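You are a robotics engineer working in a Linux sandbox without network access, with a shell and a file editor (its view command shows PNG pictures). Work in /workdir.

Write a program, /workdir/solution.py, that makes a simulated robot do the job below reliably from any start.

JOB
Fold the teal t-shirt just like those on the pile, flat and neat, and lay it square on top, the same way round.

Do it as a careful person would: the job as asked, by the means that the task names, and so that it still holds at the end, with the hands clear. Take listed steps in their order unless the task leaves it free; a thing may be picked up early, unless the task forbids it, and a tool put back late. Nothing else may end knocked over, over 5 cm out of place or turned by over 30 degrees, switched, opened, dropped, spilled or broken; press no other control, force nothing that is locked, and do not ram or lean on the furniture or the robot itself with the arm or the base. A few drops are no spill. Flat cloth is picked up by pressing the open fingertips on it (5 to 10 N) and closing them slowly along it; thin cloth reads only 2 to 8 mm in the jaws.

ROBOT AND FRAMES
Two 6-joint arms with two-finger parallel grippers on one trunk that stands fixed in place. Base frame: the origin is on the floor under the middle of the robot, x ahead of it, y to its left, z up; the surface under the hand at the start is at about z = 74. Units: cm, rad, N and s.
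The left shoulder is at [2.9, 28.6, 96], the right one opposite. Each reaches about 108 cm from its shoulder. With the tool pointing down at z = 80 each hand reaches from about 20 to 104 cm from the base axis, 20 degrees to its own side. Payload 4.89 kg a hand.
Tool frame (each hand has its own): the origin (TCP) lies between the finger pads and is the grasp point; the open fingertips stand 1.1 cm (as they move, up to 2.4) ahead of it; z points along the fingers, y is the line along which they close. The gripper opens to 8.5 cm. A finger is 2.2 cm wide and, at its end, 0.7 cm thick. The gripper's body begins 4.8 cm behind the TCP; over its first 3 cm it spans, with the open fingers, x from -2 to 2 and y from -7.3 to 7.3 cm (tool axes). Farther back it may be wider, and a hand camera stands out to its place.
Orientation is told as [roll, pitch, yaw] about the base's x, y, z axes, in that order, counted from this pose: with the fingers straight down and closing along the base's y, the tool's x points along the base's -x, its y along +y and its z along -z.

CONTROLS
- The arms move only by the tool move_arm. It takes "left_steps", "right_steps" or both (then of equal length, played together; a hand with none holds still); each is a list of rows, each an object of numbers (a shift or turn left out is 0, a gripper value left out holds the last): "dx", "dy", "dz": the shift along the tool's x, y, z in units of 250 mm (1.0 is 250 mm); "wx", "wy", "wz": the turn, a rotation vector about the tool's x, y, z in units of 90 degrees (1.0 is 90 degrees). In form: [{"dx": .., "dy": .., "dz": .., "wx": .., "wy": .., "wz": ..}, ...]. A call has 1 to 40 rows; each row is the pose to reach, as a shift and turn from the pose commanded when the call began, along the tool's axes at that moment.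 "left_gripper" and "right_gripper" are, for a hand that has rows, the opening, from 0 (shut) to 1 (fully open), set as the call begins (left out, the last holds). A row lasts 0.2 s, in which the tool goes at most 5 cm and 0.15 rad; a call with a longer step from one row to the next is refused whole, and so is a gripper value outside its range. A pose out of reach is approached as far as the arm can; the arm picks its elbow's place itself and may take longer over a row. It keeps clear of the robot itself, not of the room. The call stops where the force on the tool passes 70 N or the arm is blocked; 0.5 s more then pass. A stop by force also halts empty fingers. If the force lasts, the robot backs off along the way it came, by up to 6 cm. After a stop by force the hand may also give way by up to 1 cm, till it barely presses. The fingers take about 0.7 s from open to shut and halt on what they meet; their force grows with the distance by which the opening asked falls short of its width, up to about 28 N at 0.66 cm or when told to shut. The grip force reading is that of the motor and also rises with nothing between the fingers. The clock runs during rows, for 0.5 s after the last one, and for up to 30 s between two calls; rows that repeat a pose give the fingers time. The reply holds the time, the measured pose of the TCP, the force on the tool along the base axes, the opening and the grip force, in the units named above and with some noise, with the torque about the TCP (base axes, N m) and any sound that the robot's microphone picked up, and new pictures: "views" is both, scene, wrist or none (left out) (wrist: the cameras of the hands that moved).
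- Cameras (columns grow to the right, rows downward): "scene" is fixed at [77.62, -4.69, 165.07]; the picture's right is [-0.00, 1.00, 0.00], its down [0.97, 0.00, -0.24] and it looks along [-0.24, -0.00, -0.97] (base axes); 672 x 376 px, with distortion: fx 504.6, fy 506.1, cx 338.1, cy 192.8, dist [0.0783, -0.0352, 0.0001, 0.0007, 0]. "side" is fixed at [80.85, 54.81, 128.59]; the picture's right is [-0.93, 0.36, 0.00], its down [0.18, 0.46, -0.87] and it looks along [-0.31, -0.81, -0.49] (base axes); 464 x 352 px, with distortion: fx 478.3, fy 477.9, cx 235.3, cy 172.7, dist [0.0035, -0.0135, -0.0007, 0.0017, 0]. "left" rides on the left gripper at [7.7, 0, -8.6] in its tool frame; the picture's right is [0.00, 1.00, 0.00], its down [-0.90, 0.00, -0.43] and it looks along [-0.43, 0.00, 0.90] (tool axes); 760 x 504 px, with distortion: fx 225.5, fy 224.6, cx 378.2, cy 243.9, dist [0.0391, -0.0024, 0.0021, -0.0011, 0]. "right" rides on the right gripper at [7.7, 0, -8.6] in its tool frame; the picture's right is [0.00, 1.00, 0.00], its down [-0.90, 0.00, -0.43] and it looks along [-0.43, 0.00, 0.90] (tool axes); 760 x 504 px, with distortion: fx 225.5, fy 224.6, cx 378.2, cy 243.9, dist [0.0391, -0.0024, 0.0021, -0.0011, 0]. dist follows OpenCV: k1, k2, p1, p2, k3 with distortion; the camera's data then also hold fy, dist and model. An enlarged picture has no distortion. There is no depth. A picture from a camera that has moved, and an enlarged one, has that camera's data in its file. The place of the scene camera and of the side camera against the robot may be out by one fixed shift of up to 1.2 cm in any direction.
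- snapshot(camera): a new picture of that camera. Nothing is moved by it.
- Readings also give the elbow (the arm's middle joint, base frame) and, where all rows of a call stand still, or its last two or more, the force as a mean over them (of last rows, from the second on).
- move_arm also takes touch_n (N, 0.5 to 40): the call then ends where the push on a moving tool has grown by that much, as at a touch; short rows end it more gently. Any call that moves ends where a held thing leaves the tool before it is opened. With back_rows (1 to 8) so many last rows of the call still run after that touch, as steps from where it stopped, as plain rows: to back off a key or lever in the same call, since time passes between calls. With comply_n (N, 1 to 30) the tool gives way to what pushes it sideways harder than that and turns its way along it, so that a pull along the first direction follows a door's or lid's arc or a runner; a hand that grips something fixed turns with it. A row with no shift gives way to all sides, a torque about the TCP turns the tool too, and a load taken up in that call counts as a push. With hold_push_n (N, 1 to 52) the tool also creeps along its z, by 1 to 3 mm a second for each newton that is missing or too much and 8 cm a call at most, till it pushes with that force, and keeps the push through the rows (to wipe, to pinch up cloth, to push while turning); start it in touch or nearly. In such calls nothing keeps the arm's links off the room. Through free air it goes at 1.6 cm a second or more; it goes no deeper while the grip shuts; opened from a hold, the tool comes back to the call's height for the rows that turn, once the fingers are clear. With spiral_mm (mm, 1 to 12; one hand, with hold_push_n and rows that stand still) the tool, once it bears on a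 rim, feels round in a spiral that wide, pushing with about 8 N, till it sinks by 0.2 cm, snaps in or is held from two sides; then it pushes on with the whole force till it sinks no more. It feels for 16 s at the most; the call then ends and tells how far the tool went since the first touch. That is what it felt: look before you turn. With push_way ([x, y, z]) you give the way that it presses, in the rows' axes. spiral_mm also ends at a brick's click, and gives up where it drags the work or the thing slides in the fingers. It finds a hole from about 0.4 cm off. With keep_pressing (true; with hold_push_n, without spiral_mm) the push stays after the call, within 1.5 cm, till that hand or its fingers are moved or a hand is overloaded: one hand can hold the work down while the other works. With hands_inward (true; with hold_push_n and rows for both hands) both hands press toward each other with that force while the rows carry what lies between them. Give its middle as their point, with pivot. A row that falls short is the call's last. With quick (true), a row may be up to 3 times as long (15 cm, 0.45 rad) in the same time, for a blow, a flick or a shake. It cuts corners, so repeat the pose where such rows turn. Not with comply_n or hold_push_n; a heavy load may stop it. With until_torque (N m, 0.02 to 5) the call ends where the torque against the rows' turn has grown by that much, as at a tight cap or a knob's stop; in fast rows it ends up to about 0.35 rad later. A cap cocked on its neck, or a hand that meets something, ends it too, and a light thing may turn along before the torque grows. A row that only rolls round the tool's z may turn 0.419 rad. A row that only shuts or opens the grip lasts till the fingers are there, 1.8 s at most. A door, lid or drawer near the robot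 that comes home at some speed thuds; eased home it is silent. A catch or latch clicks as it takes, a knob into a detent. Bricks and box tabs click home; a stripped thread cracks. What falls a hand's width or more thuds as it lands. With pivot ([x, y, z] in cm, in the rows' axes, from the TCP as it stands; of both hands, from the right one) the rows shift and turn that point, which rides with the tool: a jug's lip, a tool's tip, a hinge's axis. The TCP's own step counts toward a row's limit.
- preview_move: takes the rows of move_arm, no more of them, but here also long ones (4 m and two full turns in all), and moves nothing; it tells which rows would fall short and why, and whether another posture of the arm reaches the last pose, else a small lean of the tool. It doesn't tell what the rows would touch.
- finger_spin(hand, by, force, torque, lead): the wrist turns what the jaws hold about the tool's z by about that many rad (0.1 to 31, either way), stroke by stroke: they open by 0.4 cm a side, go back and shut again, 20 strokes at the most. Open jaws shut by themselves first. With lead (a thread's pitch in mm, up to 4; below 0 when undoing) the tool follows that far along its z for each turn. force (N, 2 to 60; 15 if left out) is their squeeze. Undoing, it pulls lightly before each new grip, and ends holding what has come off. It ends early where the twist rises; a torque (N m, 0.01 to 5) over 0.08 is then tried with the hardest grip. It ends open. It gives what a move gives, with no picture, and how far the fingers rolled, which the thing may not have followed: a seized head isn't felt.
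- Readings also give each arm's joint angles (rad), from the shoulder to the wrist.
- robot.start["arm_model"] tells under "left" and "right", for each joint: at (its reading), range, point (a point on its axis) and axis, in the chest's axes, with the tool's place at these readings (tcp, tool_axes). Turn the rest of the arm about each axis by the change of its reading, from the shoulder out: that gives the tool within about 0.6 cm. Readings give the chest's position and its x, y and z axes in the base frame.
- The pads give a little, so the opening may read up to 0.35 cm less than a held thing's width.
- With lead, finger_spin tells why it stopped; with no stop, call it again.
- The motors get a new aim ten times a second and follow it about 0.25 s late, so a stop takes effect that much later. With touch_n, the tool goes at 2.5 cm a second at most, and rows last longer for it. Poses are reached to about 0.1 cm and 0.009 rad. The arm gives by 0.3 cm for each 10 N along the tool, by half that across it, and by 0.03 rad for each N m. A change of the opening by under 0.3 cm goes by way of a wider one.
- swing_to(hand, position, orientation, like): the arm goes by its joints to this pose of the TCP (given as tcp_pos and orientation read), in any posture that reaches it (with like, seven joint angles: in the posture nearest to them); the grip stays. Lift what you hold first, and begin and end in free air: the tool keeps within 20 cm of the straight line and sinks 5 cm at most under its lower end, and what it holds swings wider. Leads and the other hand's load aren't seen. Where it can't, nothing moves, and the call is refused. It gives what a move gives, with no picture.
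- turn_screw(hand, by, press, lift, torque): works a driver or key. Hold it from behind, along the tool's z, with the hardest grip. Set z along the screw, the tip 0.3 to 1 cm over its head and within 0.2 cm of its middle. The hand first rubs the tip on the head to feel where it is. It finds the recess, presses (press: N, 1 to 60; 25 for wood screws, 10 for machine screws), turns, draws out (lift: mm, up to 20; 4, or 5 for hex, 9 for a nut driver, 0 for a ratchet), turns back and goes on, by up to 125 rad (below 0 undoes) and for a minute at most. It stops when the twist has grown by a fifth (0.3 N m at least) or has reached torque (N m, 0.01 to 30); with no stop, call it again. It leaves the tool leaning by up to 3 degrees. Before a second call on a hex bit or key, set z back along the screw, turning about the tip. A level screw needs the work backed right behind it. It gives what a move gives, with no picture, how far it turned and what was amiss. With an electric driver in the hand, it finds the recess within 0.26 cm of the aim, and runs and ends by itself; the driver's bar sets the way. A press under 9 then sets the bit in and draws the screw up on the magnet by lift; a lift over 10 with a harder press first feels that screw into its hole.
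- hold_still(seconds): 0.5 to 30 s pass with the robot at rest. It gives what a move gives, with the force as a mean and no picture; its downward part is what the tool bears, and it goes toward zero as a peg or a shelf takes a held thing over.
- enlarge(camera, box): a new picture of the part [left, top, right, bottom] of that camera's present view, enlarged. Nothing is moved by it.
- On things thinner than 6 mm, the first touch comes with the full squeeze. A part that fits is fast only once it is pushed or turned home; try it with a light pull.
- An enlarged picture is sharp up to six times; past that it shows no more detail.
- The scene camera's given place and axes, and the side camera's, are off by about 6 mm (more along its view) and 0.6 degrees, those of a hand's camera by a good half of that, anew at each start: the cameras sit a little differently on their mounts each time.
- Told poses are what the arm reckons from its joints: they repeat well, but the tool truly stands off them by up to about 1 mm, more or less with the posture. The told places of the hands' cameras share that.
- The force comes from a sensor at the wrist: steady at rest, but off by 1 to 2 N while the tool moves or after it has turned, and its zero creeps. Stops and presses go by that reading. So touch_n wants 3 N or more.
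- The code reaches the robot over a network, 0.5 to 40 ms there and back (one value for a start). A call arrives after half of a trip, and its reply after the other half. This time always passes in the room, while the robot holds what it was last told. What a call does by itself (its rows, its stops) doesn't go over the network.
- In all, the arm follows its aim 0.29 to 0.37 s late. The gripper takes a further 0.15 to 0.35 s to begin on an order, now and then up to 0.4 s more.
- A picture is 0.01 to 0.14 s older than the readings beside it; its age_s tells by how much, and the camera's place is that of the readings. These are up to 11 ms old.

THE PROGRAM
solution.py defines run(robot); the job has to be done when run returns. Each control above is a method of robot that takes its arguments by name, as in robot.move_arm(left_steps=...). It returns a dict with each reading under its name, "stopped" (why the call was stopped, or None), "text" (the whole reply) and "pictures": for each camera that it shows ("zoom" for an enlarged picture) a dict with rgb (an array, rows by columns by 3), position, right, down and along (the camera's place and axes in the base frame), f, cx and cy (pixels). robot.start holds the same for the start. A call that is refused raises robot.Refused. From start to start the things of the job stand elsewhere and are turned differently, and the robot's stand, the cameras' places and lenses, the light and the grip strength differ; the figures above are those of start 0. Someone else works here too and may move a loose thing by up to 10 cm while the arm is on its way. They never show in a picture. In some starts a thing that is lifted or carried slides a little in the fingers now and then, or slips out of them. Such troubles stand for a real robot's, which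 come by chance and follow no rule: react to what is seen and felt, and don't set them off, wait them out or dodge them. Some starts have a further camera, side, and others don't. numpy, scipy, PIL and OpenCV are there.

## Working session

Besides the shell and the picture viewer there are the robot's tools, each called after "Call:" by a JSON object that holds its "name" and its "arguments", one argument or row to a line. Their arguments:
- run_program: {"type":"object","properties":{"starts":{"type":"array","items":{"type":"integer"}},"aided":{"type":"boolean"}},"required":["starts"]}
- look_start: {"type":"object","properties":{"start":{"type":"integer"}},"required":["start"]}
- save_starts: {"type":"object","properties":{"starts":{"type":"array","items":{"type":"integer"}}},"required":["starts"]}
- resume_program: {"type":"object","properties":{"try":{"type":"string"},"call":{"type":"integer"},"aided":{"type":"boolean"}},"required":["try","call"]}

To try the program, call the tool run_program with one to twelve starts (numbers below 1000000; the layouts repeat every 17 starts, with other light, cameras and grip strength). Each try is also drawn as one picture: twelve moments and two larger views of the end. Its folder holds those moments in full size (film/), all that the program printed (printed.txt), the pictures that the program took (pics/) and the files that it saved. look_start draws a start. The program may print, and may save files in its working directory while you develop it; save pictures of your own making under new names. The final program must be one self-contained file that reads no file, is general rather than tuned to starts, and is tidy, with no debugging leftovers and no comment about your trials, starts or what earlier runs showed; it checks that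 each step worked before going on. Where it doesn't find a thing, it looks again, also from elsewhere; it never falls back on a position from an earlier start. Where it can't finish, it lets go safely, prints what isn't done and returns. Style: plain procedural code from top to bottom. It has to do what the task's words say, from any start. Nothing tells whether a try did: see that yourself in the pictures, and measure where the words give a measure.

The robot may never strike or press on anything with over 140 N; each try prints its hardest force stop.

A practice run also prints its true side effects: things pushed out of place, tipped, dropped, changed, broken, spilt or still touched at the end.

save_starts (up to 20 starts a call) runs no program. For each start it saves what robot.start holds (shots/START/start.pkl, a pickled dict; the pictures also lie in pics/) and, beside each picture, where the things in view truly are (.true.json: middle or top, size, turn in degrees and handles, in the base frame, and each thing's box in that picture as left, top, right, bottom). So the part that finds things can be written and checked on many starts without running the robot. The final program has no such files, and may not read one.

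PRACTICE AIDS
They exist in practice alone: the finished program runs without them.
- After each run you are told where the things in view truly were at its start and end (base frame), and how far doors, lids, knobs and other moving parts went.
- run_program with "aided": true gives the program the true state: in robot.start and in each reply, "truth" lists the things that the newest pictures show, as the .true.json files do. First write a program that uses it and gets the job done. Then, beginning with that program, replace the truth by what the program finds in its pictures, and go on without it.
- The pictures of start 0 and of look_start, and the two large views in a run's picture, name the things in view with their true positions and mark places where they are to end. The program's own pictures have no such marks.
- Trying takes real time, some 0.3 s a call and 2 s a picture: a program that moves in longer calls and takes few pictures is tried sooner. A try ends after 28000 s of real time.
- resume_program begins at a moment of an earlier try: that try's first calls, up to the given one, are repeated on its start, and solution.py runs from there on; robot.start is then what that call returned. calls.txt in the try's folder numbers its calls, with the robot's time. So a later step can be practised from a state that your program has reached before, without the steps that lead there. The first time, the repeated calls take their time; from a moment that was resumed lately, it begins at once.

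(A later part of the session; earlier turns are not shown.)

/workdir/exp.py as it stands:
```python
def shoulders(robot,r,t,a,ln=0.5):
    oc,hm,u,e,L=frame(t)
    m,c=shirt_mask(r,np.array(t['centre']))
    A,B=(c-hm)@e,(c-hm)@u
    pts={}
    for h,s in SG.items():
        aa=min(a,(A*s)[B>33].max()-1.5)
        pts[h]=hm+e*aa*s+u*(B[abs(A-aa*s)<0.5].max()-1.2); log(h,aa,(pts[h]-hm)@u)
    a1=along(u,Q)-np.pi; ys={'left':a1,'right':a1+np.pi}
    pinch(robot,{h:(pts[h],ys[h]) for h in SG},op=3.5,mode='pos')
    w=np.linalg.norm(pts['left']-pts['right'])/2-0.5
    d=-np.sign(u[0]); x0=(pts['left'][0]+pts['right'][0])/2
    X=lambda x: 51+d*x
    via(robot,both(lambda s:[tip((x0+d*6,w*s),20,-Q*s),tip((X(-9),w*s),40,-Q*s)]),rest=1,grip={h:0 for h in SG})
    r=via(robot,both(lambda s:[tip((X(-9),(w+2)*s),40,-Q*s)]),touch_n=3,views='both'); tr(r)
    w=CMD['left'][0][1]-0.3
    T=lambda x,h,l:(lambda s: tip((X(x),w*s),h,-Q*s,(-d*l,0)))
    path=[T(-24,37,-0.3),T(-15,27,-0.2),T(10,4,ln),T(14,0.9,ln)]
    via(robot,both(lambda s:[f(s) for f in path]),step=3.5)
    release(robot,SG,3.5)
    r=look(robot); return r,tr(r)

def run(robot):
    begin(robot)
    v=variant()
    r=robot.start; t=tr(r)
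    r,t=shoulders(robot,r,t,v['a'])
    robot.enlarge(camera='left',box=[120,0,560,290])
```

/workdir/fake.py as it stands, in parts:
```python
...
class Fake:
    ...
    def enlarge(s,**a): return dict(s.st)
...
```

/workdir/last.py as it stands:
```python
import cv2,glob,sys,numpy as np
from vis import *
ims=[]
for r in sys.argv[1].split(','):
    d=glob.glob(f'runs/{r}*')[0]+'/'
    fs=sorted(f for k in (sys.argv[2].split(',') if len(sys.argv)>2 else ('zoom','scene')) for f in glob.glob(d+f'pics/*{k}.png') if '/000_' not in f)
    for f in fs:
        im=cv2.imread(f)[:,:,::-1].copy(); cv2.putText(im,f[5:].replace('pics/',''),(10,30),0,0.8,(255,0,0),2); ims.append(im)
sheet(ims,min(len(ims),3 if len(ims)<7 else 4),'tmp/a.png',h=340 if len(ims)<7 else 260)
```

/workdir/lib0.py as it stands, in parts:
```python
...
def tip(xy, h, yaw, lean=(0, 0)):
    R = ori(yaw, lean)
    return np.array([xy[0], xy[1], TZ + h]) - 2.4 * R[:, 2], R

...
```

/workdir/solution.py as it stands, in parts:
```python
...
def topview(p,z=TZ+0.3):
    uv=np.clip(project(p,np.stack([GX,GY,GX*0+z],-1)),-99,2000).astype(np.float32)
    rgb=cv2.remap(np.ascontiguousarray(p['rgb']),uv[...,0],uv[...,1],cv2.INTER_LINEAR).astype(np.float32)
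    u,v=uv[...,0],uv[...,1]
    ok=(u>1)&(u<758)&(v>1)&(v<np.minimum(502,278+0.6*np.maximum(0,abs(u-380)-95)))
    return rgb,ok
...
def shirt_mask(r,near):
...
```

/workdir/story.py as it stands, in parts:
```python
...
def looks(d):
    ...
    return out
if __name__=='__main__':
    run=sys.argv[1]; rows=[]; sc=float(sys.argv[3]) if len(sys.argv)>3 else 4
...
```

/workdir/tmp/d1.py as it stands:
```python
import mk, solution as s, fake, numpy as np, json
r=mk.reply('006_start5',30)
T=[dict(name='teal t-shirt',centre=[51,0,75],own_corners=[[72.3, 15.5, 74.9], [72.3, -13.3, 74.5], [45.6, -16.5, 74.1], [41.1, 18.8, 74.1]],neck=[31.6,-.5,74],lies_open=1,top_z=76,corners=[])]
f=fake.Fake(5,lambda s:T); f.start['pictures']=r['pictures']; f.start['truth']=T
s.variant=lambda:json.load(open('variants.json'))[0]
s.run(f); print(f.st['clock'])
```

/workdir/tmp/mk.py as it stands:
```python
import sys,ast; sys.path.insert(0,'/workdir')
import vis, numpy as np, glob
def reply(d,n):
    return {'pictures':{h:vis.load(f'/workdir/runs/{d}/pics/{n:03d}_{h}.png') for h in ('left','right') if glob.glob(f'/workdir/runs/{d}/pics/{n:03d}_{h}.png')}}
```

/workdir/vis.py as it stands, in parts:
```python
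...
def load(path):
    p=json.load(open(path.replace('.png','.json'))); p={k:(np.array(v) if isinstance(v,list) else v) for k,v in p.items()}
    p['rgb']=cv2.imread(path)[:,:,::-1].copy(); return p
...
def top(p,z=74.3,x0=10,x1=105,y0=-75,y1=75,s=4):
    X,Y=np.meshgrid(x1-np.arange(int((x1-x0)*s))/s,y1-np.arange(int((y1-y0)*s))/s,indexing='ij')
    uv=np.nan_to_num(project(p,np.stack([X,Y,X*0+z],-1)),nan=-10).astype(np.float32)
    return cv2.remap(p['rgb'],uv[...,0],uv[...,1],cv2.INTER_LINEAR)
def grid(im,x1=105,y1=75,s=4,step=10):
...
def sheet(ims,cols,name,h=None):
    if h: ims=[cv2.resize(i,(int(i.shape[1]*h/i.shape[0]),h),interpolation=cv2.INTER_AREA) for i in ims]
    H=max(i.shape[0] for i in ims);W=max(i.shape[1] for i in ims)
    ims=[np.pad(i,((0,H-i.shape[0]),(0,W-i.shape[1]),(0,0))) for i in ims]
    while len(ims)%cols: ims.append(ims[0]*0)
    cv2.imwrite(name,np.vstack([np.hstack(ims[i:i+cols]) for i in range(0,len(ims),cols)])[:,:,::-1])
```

View /workdir/tmp/a.png

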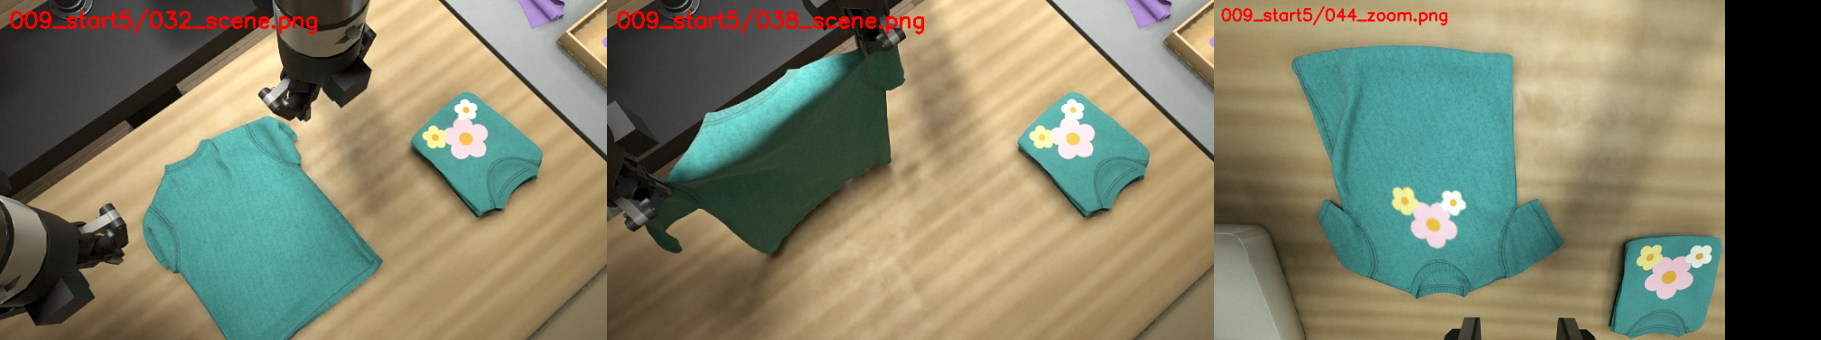

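```bash
cd /workdir; python3 - <<'E'
s=open('exp.py').read()
s=s.replace("def shoulders(robot,r,t,a,ln=0.5):","def shoulders(robot,r,t,a,be,ln=0.5):")
s=s.replace("[tip((x0+d*6,w*s),20,-Q*s),tip((X(-9),w*s),40,-Q*s)]","[tip((x0+d*2,w*s),8,(d*be-Q)*s),tip((x0+d*6,w*s),20,(d*be-Q)*s),tip((X(-9),w*s),40,(d*be-Q)*s)]")
s=s.replace("(w+2)*s),40,-Q*s)","(w+2)*s),40,(d*be-Q)*s)")
s=s.replace("T=lambda x,h,l:(lambda s: tip((X(x),w*s),h,-Q*s,(-d*l,0)))","T=lambda x,h,l,b:(lambda s: tip((X(x),w*s),h,(d*be*b-Q)*s,(-d*l,0)))")
s=s.replace("path=[T(-24,37,-0.3),T(-15,27,-0.2),T(10,4,ln),T(14,0.9,ln)]","path=[T(-24,37,-0.3,1),T(-15,27,-0.2,1),T(0,13,0.2,0.8),T(10,4,ln,0.2),T(14,0.9,ln,0)]")
s=s.replace("""    r,t=shoulders(robot,r,t,v['a'])
    robot.enlarge(camera='left',box=[120,0,560,290])""","""    for a,be in v['ab']:
        r,t=shoulders(robot,r,t,a,be)
        robot.enlarge(camera='left',box=[120,0,560,290])""")
open('exp.py','w').write(s)
E
cat lib0.py lib1.py exp.py > solution.py
echo '[{"id":"c","ab":[[13,0.7],[14,0.7]]}]' > tmp/variants.json; cd tmp; python3 d1.py
```

```text
Traceback (most recent call last):
  File "/workdir/tmp/d1.py", line 6, in <module>
    s.run(f); print(f.st['clock'])
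    ~~~~~^^^
  File "/workdir/solution.py", line 215, in run
    r,t=shoulders(robot,r,t,a,be)
        ~~~~~~~~~^^^^^^^^^^^^^^^^
  File "/workdir/solution.py", line 194, in shoulders
    aa=min(a,(A*s)[B>33].max()-1.5)
             ~~~~~~~~~~~~~~~^^
    return umr_maximum(a, axis, None, out, keepdims, initial, where)
ValueError: zero-size array to reduction operation maximum which has no identity
```

Call:
{"name": "resume_program", "arguments": {
  "try": "006_start5",
  "call": 23,
  "aided": true
}}

```text
start 5: the program ran to its end; ended at 106 s after 18 calls; force stops 0; side effects: none; picture: runs/010_start5/film.png
truly, at the start (base frame, cm): teal t-shirt middle [69.3, 5.8, 76.2], its own corners (two of the hem, then the upper outer ends) [[74.4, 6.5, 74.5], [72.6, 5.6, 74.2], [65.5, 11.5, 74.1], [77.7, -2.0, 74.1]], the middle of its top edge [64.5, 1.4, 74.2], 23% lying open; folded teal t-shirt middle [68.2, 44.6, 77.1], turned -87.0 degrees; folded teal t-shirt middle [69.3, 45.2, 75.0], turned -89.0 degrees
truly, at the end (base frame, cm): teal t-shirt middle [69.8, -10.9, 76.7], its own corners (two of the hem, then the upper outer ends) [[63.6, -1.8, 74.2], [69.2, -13.6, 74.2], [78.2, -13.8, 74.1], [64.7, -8.5, 75.1]], the middle of its top edge [72.7, -6.2, 75.4], 23% lying open
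variant {'id': 'c', 'ab': [[13, 0.7], [14, 0.7]]}
```

```bash
cd /workdir; cut -c1-250 runs/010_start5/log.txt; python3 last.py 010
```

```text
variant {'id': 'c', 'ab': [[13, 0.7], [14, 0.7]]}
TRUE [51.0, 0.3, 74.6] [[72.3, 15.5, 74.9], [72.3, -13.3, 74.5], [45.6, -16.5, 74.1], [41.1, 18.8, 74.1]] [31.6, -0.5, 74.2] 0.86 77.7 [[36.0, 17.3, 76.6], [36.6, -15.0, 74.3], [72.6, -14.8, 75.1], [72.6, 16.2, 74.3]]
left 13 37.381869357953796
right 13 36.37527586343037
t=65.0 real 9  ('left', [34.5, 12.64, 77.45], [-0.4, 0.7, 0.3], 3.51, 0.1) ('right', [36.4, -13.29, 77.4], [1.0, -0.7, -0.1], 3.48, 0.0)
t=65.9 real 8  ('left', [34.54, 12.62, 76.46], [0.2, 0.6, 7.8], 3.56, 0.6) ('right', [36.49, -13.3, 76.46], [-0.3, -1.5, 6.1], 3.51, 0.1)
t=67.4 real 22  ('left', [34.59, 12.58, 76.58], [1.3, -1.2, 11.0], 0.24, 23.0) ('right', [36.59, -13.32, 76.58], [2.2, -1.4, 9.6], 0.27, 23.1)
t=71.1 real 39  ('left', [42.0, 12.48, 116.39], [-1.7, -1.9, 0.2], 0.24, 22.8) ('right', [42.09, -12.53, 116.39], [1.4, -1.9, -0.5], 0.24, 23.1)
t=73.2 real 23 stopped in row 1 (right hand): the force on the tool changed by as muc ('left', [42.01, 14.41, 116.4], [0.3, -1.2, -0.7], 0.24, 22.8) ('right', [42.05, -14.46, 116.42], [-0.1, 3.0, 0.0], 0.24, 23.6)
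TRUE [42.3, -0.6, 99.0] [[44.4, 12.3, 76.5], [45.6, -15.0, 77.3], [38.7, -19.2, 106.8], [34.5, 17.9, 107.5]] [40.1, 0.0, 115.2] 0.14 115.6 [[34.4, 18.7, 106.1], [38.8, -19.3, 105.7], [46.9, -15.6, 79.1], [40.0, 18.7, 100.9]]
t=78.5 real 62  ('left', [66.21, 14.05, 77.03], [-0.4, 2.4, -0.7], 0.24, 22.2) ('right', [66.11, -14.04, 76.98], [-0.3, 2.0, 0.7], 0.24, 22.8)
t=80.2 real 21  ('left', [66.19, 14.05, 77.08], [-0.9, 2.7, 0.4], 3.51, 0.1) ('right', [66.09, -14.03, 77.01], [-1.9, 2.4, 2.5], 3.51, 0.1)
t=83.8 real 26  ('left', [52.03, 15.02, 116.03], [-2.3, -2.4, 0.3], 3.56, 0.1) ('right', [51.96, -14.99, 115.96], [0.8, -1.2, -0.1], 3.56, 0.0)
TRUE [50.5, -0.4, 74.6] [[36.7, 11.5, 74.4], [32.4, -14.0, 74.3], [57.3, -17.9, 74.1], [59.1, 23.3, 74.4]] [70.4, 0.2, 74.3] 0.87 78.5 [[30.1, -14.0, 74.7], [65.3, -16.6, 74.6], [63.4, 18.8, 75.1], [32.8, 13.7, 75.1]]
left 10.917253294067915 32.70763217487418
right 10.353348940702531 32.87834336550129
t=87.3 real 8  ('left', [66.89, 10.9, 77.43], [1.4, 2.1, -0.1], 3.51, 0.1) ('right', [67.8, -10.2, 77.36], [-0.3, 1.8, 0.0], 3.56, 0.0)
t=88.3 real 9  ('left', [66.88, 10.85, 76.5], [1.1, 1.7, 5.5], 3.56, 0.3) ('right', [67.84, -10.2, 76.47], [-1.0, 2.1, 6.1], 3.59, 0.7)
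t=89.8 real 19  ('left', [66.91, 10.84, 76.64], [0.4, 1.2, 6.5], 0.27, 23.2) ('right', [67.77, -10.22, 76.58], [-2.9, 1.3, 9.4], 0.32, 22.7)
t=93.5 real 47  ('left', [59.94, 10.13, 116.4], [2.6, 3.0, -1.2], 0.27, 22.4) ('right', [60.0, -10.13, 116.36], [-1.0, 3.1, -1.0], 0.27, 22.2)
t=94.9 real 21 stopped in row 1 (left hand): the force on the tool changed by as much ('left', [60.03, 11.21, 116.51], [-0.8, -1.9, 0.4], 0.27, 22.6) ('right', [59.97, -11.22, 116.32], [-0.2, 2.2, 1.0], 0.27, 22.5)
TRUE [60.2, -0.7, 97.5] [[58.8, 12.7, 75.6], [59.7, -13.4, 75.1], [65.2, -12.5, 103.0], [64.9, 6.5, 103.7]] [59.3, -0.5, 116.2] 0.12 117.3 [[57.4, 13.3, 79.5], [61.4, -18.8, 99.4], [64.0, -17.6, 100.7], [64.4, 14.3, 98.6]]
t=98.8 real 39 stopped in row 5 (right hand): the arm was blocked; the commanded pose left hand out of reach, approached as far as the arm can: row 5 (row 5: joint 3 at its end (1 is at the shoulder); short by 2.2 cm and 0.052 rad) right hand out of 
t=101.3 real 25  ('left', [69.29, 10.73, 113.8], [-0.8, 0.7, -0.2], 3.48, 0.1) ('right', [69.65, -10.6, 115.16], [-0.9, -0.2, 0.4], 3.48, 0.1)
t=105.8 real 17  ('left', [52.13, 15.13, 115.96], [-4.0, -5.0, 2.0], 3.48, 0.1) ('right', [52.11, -14.98, 115.93], [2.0, -3.6, 1.2], 3.48, 0.1)
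TRUE [69.8, -10.9, 76.7] [[63.6, -1.8, 74.2], [69.2, -13.6, 74.2], [78.2, -13.8, 74.1], [64.7, -8.5, 75.1]] [72.7, -6.2, 75.4] 0.23 83.8 [[62.7, -2.2, 74.2], [66.6, -21.5, 75.9], [81.7, -15.0, 74.3], [77.1, 1.0, 74.4]]
```

View /workdir/tmp/a.png

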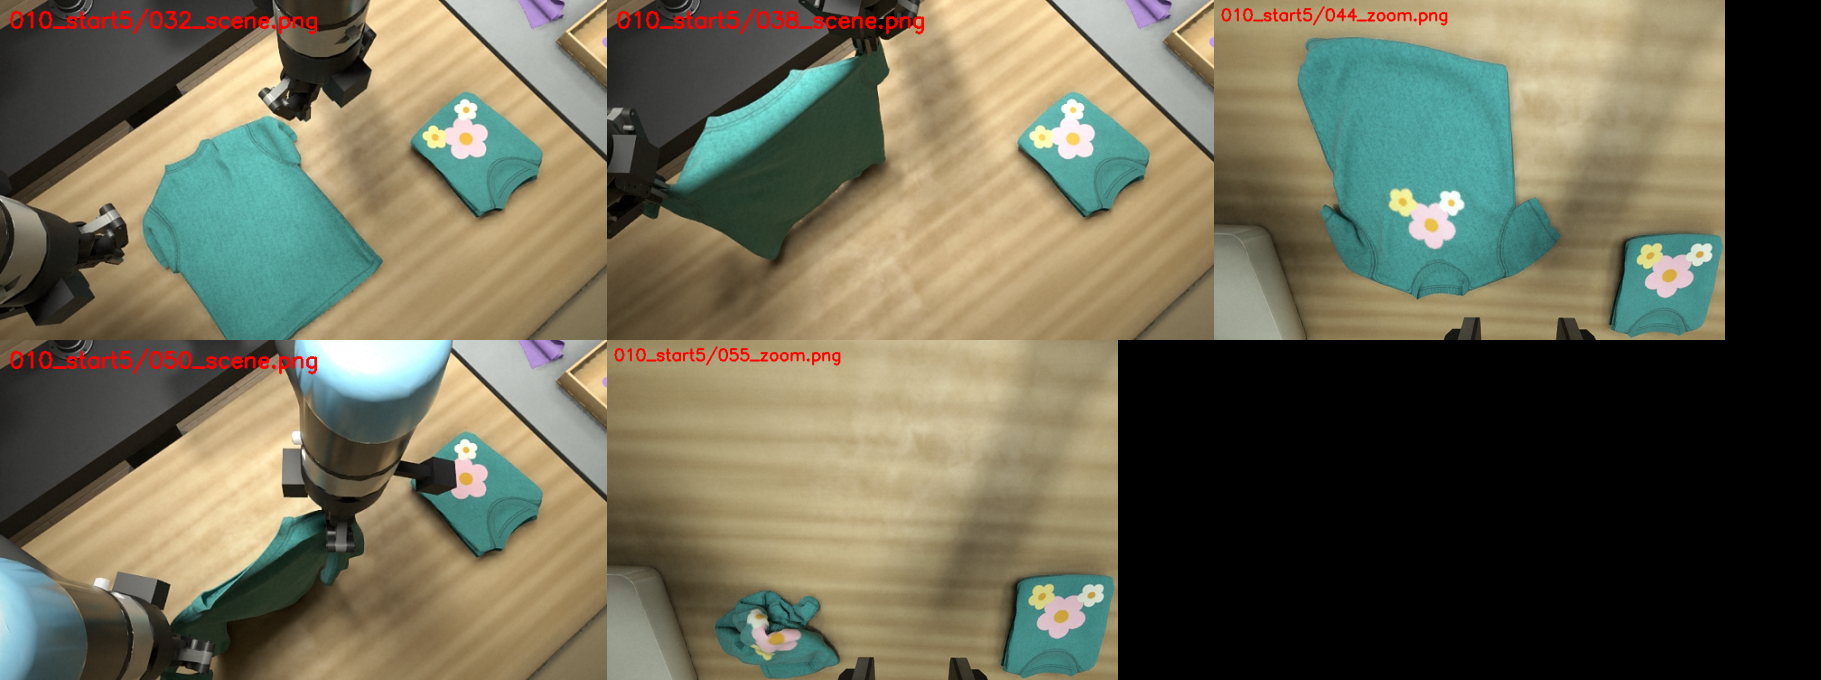

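```bash
cd /workdir; python3 story.py 005 0,1,2,3,4,5,6,7,8,9,10,11 5 0,2; cp tmp/a.png tmp/b.png; python3 - <<'E'
import cv2,glob,numpy as np
from vis import *
ims=[]
for d in sorted(glob.glob('runs/00[234]_*')):
    ims.append(cv2.imread(sorted(glob.glob(d+'/film/*.png'))[-1])[:,:,::-1].copy()); cv2.putText(ims[-1],d[5:],(10,60),0,0.8,(255,0,0),2)
sheet(ims,4,'tmp/a.png',h=290)
E
```

```text
(no output)
```

View /workdir/tmp/b.png

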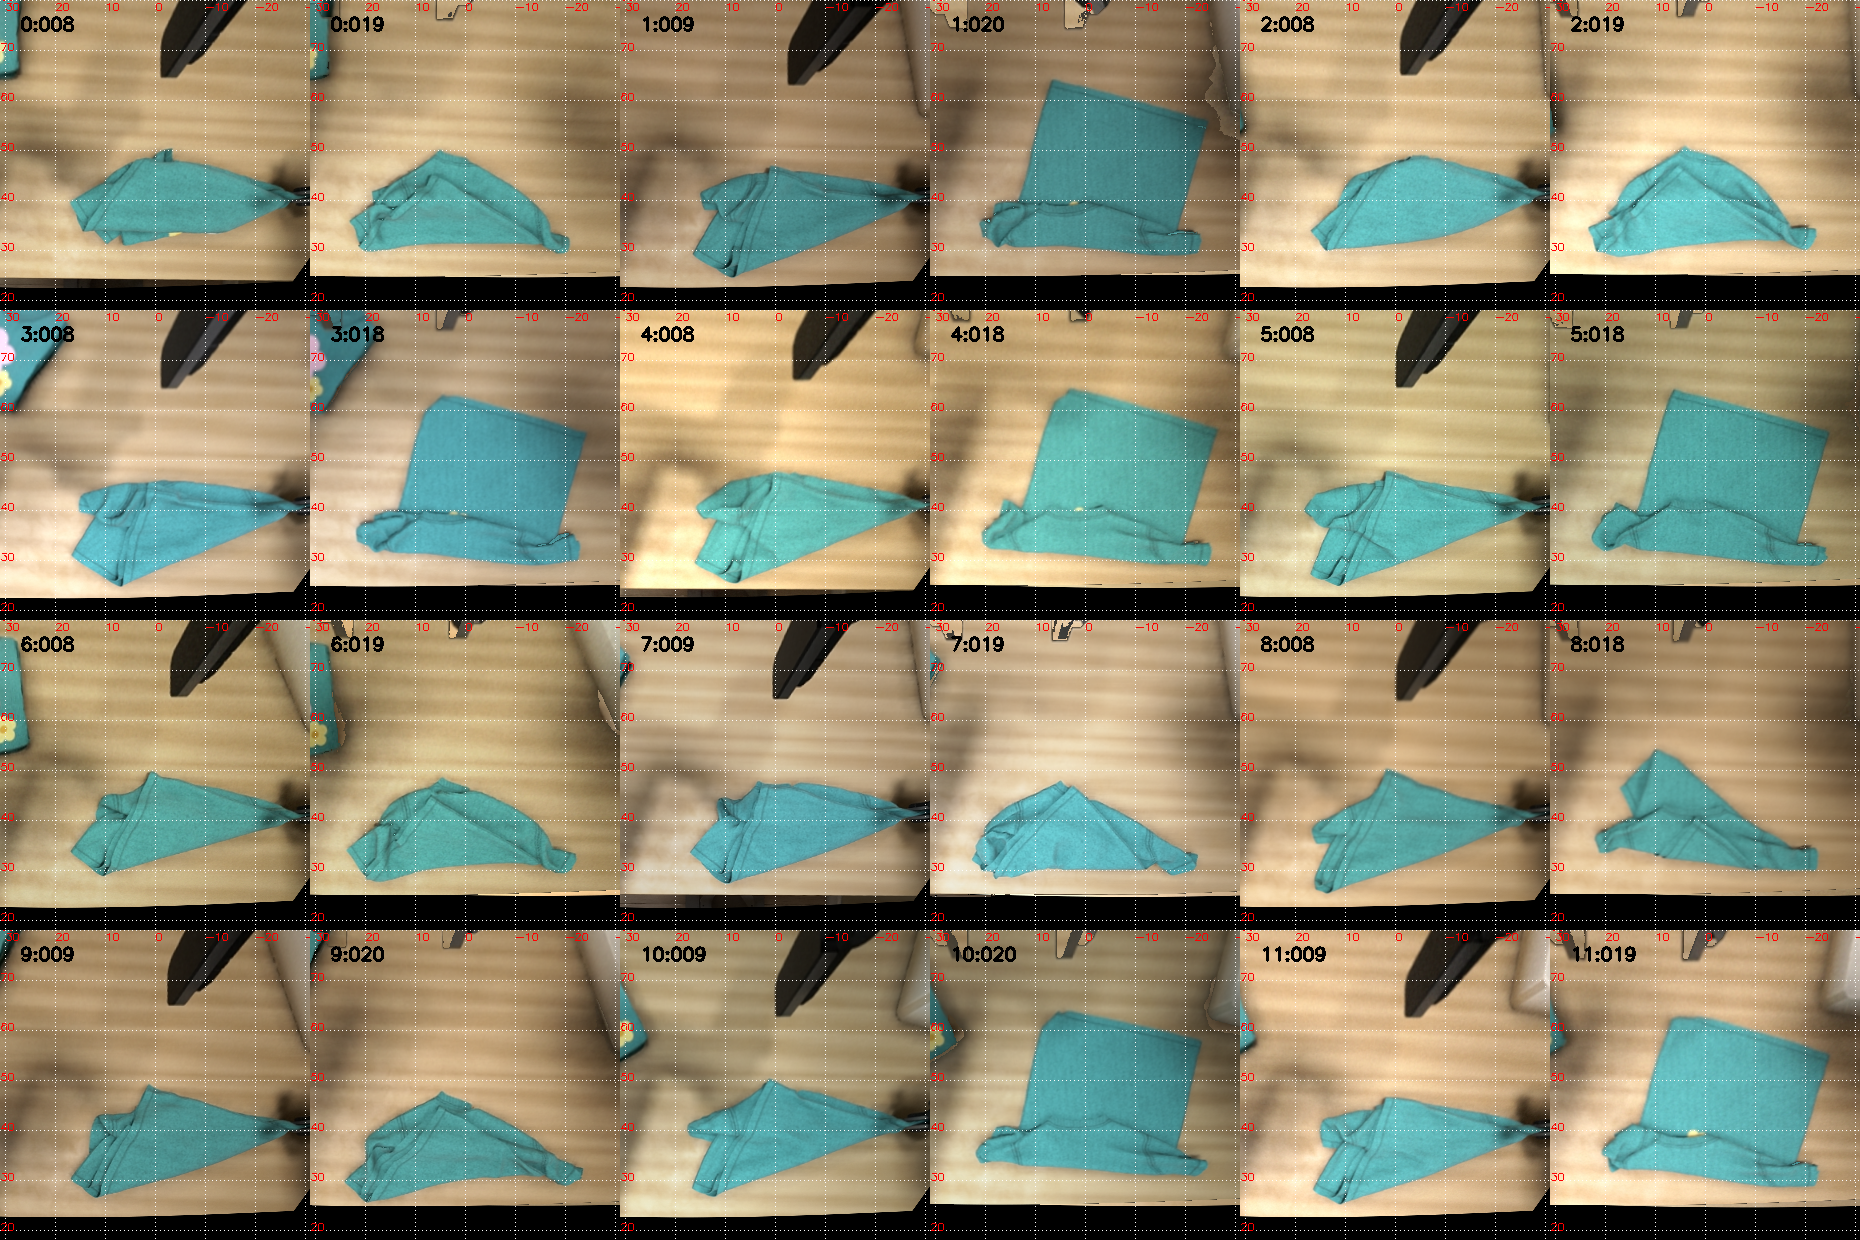

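View /workdir/tmp/a.png

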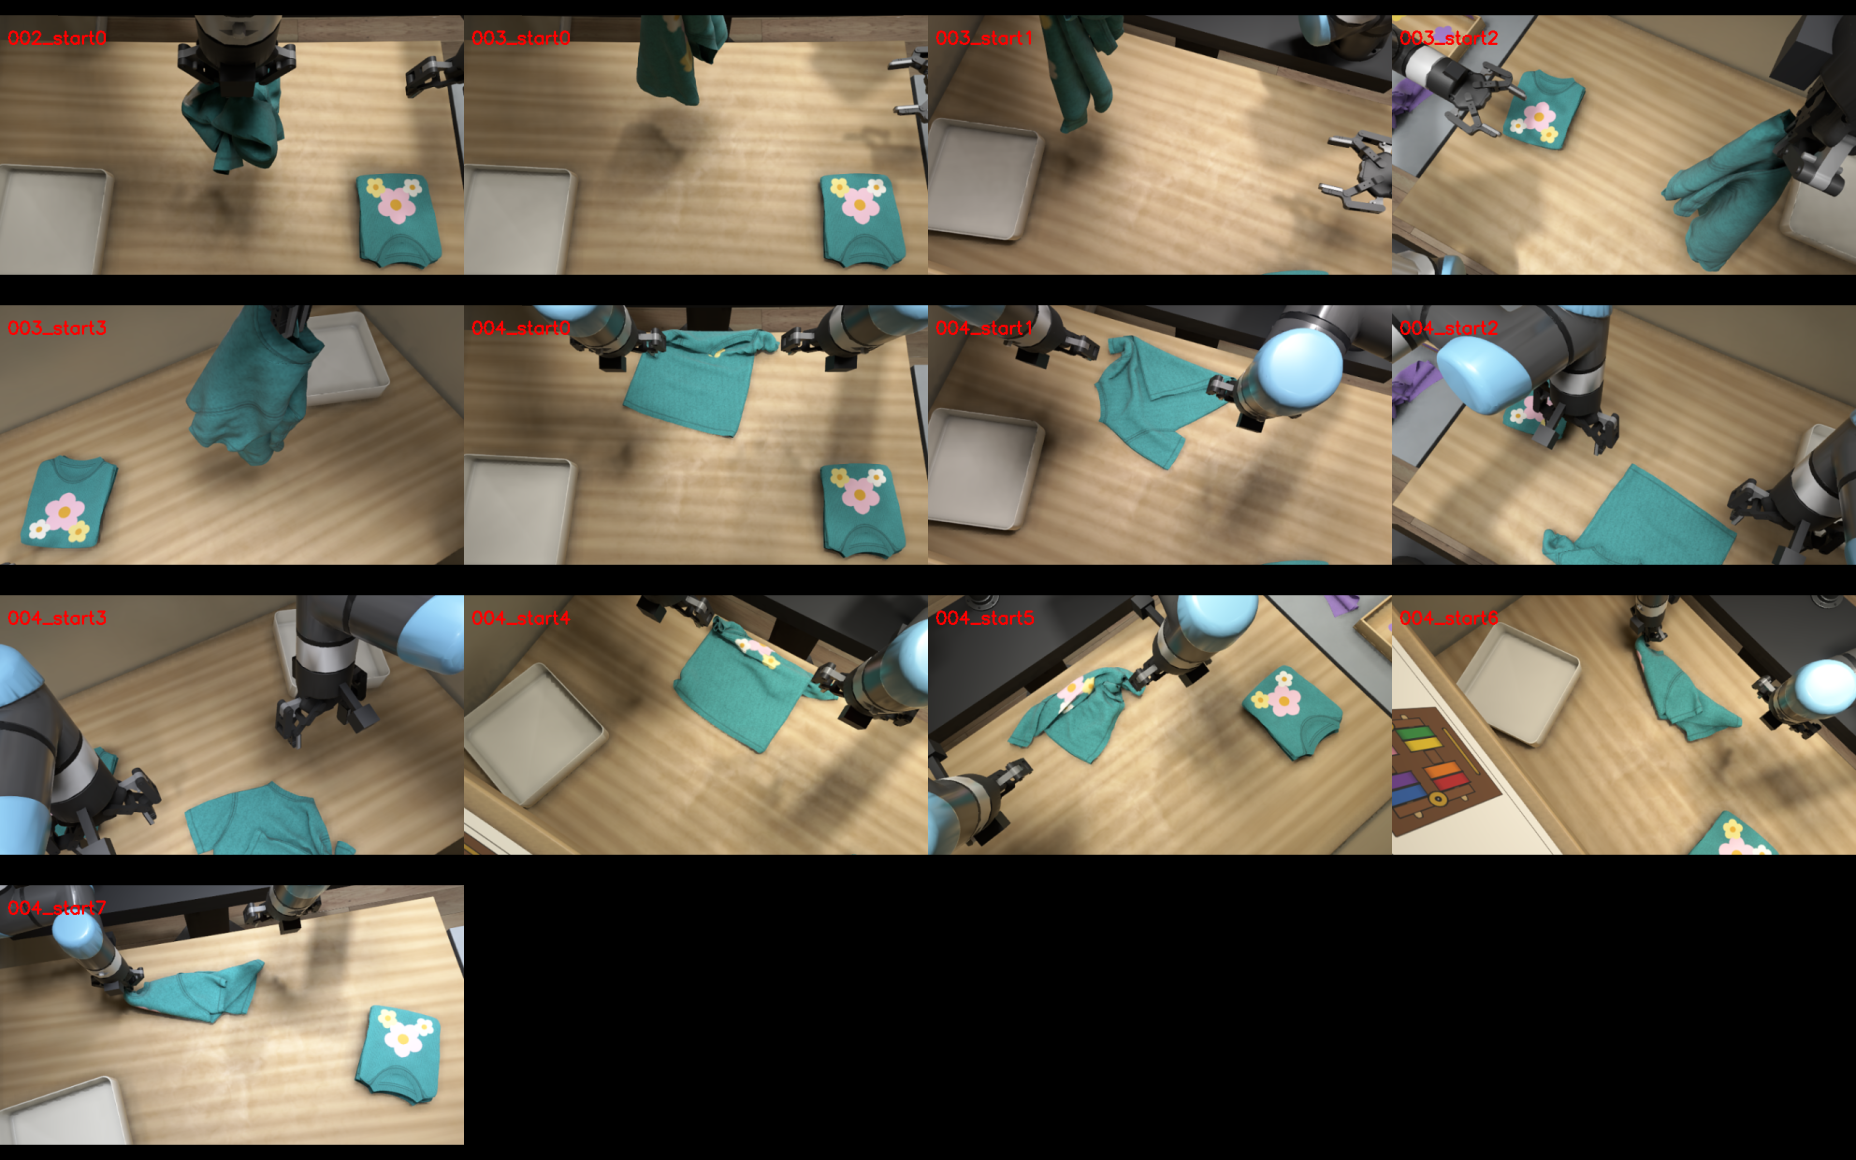

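```bash
cd /workdir; cat > tmp/states.py <<'E'
"""All look states so far: (name, pictures, truth)"""
import glob,os,re,ast,sys; sys.path.insert(0,'/workdir')
import vis, story, numpy as np
def pics(d,n):
    out={}
    for h in ('left','right'):
        f=f'{d}/pics/{n}_{h}.png'
        if os.path.exists(f):
            p=vis.load(f)
            if p['position'][2]>105: out[h]=p
    return out
def states(pat):
    for d in sorted(glob.glob('/workdir/runs/'+pat)):
        for n in story.looks(d):
            yield os.path.basename(d).replace('_start','s')+':'+n, pics(d,n)
E
cd tmp; python3 - <<'E'
import states, vis, cv2, numpy as np
ims=[]
for d,n in (('009_start5','044'),('005_start1','032'),('005_start3','029'),('006_start7','033')):
    import glob
    p=vis.load(sorted(glob.glob(f'../runs/{d}/pics/*zoom.png'))[0])
    ims.append(vis.grid(vis.top(p,x0=24,x1=76,y0=-26,y1=28,s=16),76,28,16,5))
vis.sheet(ims,2,'a.png')
E
```

```text
(no output)
```

View /workdir/tmp/a.png

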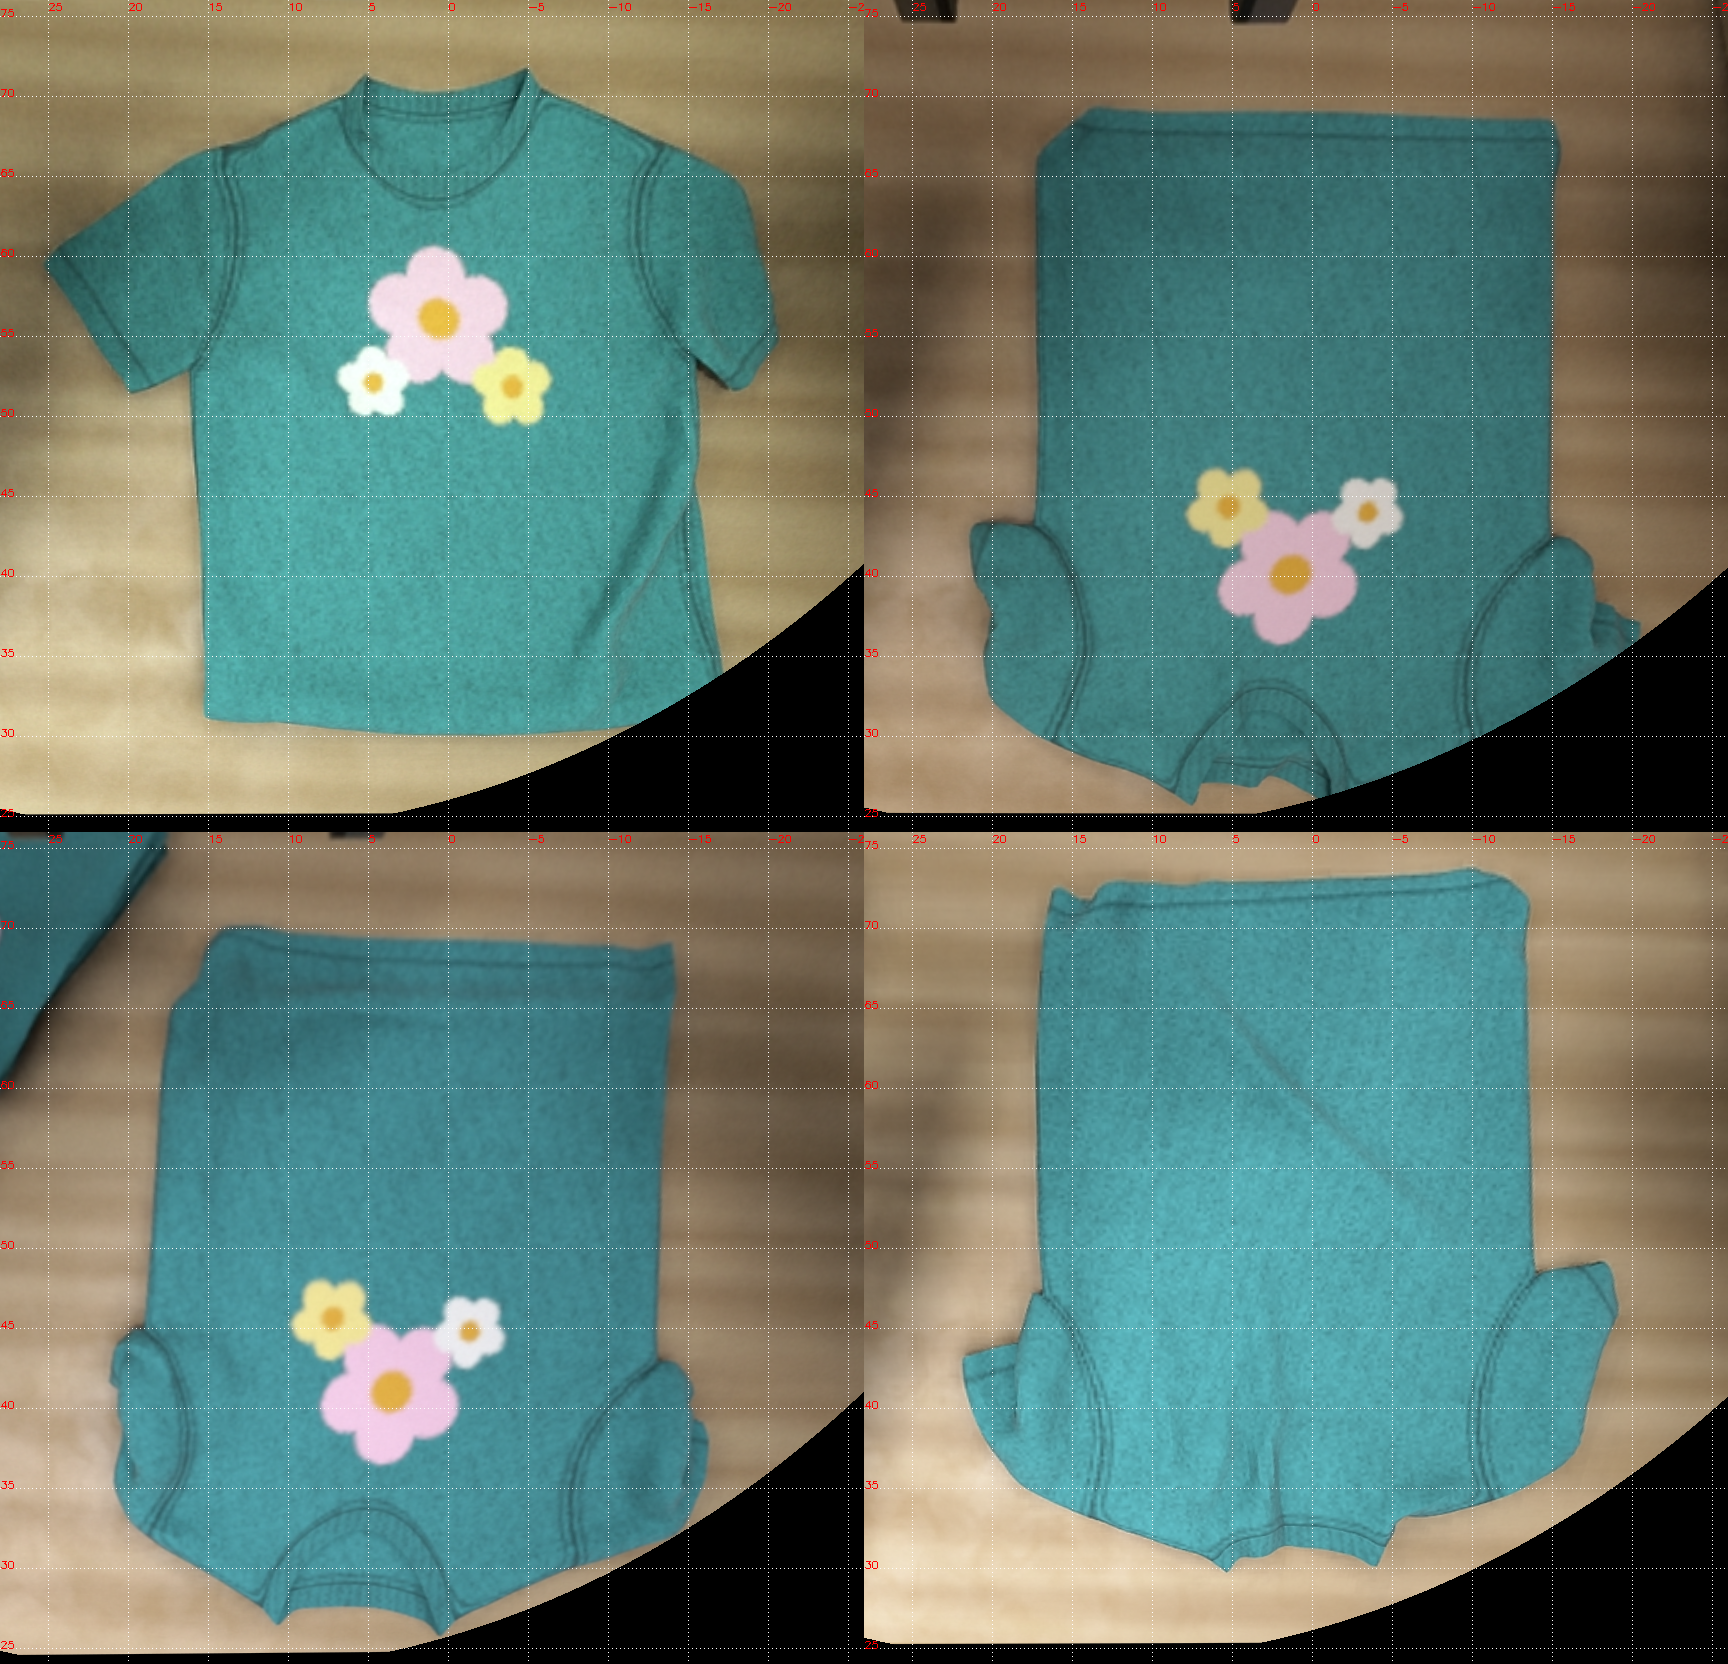

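```bash
cd /workdir; cat > tmp/det.py <<'E'
import sys; sys.path.insert(0,'/workdir')
import numpy as np, cv2
from scipy import ndimage
import solution as s
RES,X0,Y0=s.RES,s.X0,s.Y0
def sample(img,P,order=1):
    P=np.asarray(P)
    return ndimage.map_coordinates(img,[(P[...,0]-X0)*RES,(P[...,1]-Y0)*RES],order=order,mode='nearest')
def depth(m):
    m=m.astype(np.uint8)
    return (cv2.distanceTransform(m,cv2.DIST_L2,5)-cv2.distanceTransform(1-m,cv2.DIST_L2,5)-np.where(m,0.5,-0.5))/RES
def resample(c,step=0.5):
    c=ndimage.gaussian_filter1d(c,1.0,axis=0,mode='wrap')
    if cv2.contourArea(c.astype(np.float32),True)<0: c=c[::-1]
    c=np.vstack([c,c[:1]]); t=np.r_[0,np.cumsum(np.linalg.norm(np.diff(c,axis=0),axis=1))]
    q=np.arange(0,t[-1],step)
    return np.stack([np.interp(q,t,c[:,0]),np.interp(q,t,c[:,1])],1)
def collar(D,c):
    "best (score, middle, across, down) of collar + shoulder line; c counter-clockwise"
    best=(9,)
    n=len(c); out=[]
    for k in range(17,27):
        p,q=c,np.roll(c,-k,0); w=np.linalg.norm(q-p,axis=1); e=(q-p)/w[:,None]; d=np.stack([-e[:,1],e[:,0]],1); m=(p+q)/2
        at=lambda a,b: m[:,None]+np.asarray(a)[...,None]*e[:,None]+np.asarray(b)[...,None]*d[:,None]
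        h=w[:,None]/2
        t=np.linspace(-1,1,9)[None]
        neck=np.abs(sample(D,at(t*h,1.1*(1-t*t)+0*h))).mean(1)
        cost=2*neck+0.15*np.maximum(0,np.abs(w-10.4)-0.8)
        for sg in (1,-1):
            r=np.array([[0.6,1.1,2.5,4,5.5,7,8.5]])
            b=np.interp(r,[0,1.1,4.8,8.5],[0,1.4,3.2,4.7])
            cost=cost+0.5*(np.minimum(np.abs(sample(D,at(sg*(h+r),b+0*h))),2)/(0.7+r/8)).mean(1)
        inside=np.array([[-8,0,8,-8,0,8]]),np.array([[8,8,8,14,14,14]])
        cost=cost+np.clip(2-sample(D,at(inside[0]+0*h,inside[1]+0*h)),0,3).mean(1)
        i=int(np.argmin(cost))
        if cost[i]<best[0]: best=(cost[i],m[i],e[i],d[i],i,(i+k)%n)
    return best
if __name__=='__main__':
    import states, vis
    ims=[]
    for name,ps in list(states.states('005*'))+list(states.states('006*'))+list(states.states('0[01][079]*')):
        try: m,c=s.shirt_mask({'pictures':ps},np.array([48,0]))
        except Exception: continue
        if m.sum()<500*16 or len(ps)<2: continue
        D=depth(m); c=resample(c); b=collar(D,c)
        im=np.clip(s.topview(list(ps.values())[0])[0],0,255).astype(np.uint8).copy()
        px=lambda p:(int((p[1]-Y0)*RES),int((p[0]-X0)*RES))
        cv2.circle(im,px(c[b[4]]),4,(255,0,0),-1); cv2.circle(im,px(c[b[5]]),4,(255,0,0),-1)
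        im=im[20:270,80:320][::-1,::-1].copy(); cv2.putText(im,'%s %.2f'%(name,b[0]),(5,20),0,0.6,(0,0,0),2); ims.append((b[0],im))
    ims.sort(key=lambda x:x[0])
    vis.sheet([i for _,i in ims],9,'a.png',h=215)
E
cd tmp; time python3 det.py
```

```text
real	0m7.925s
user	0m6.492s
sys	0m1.259s
```

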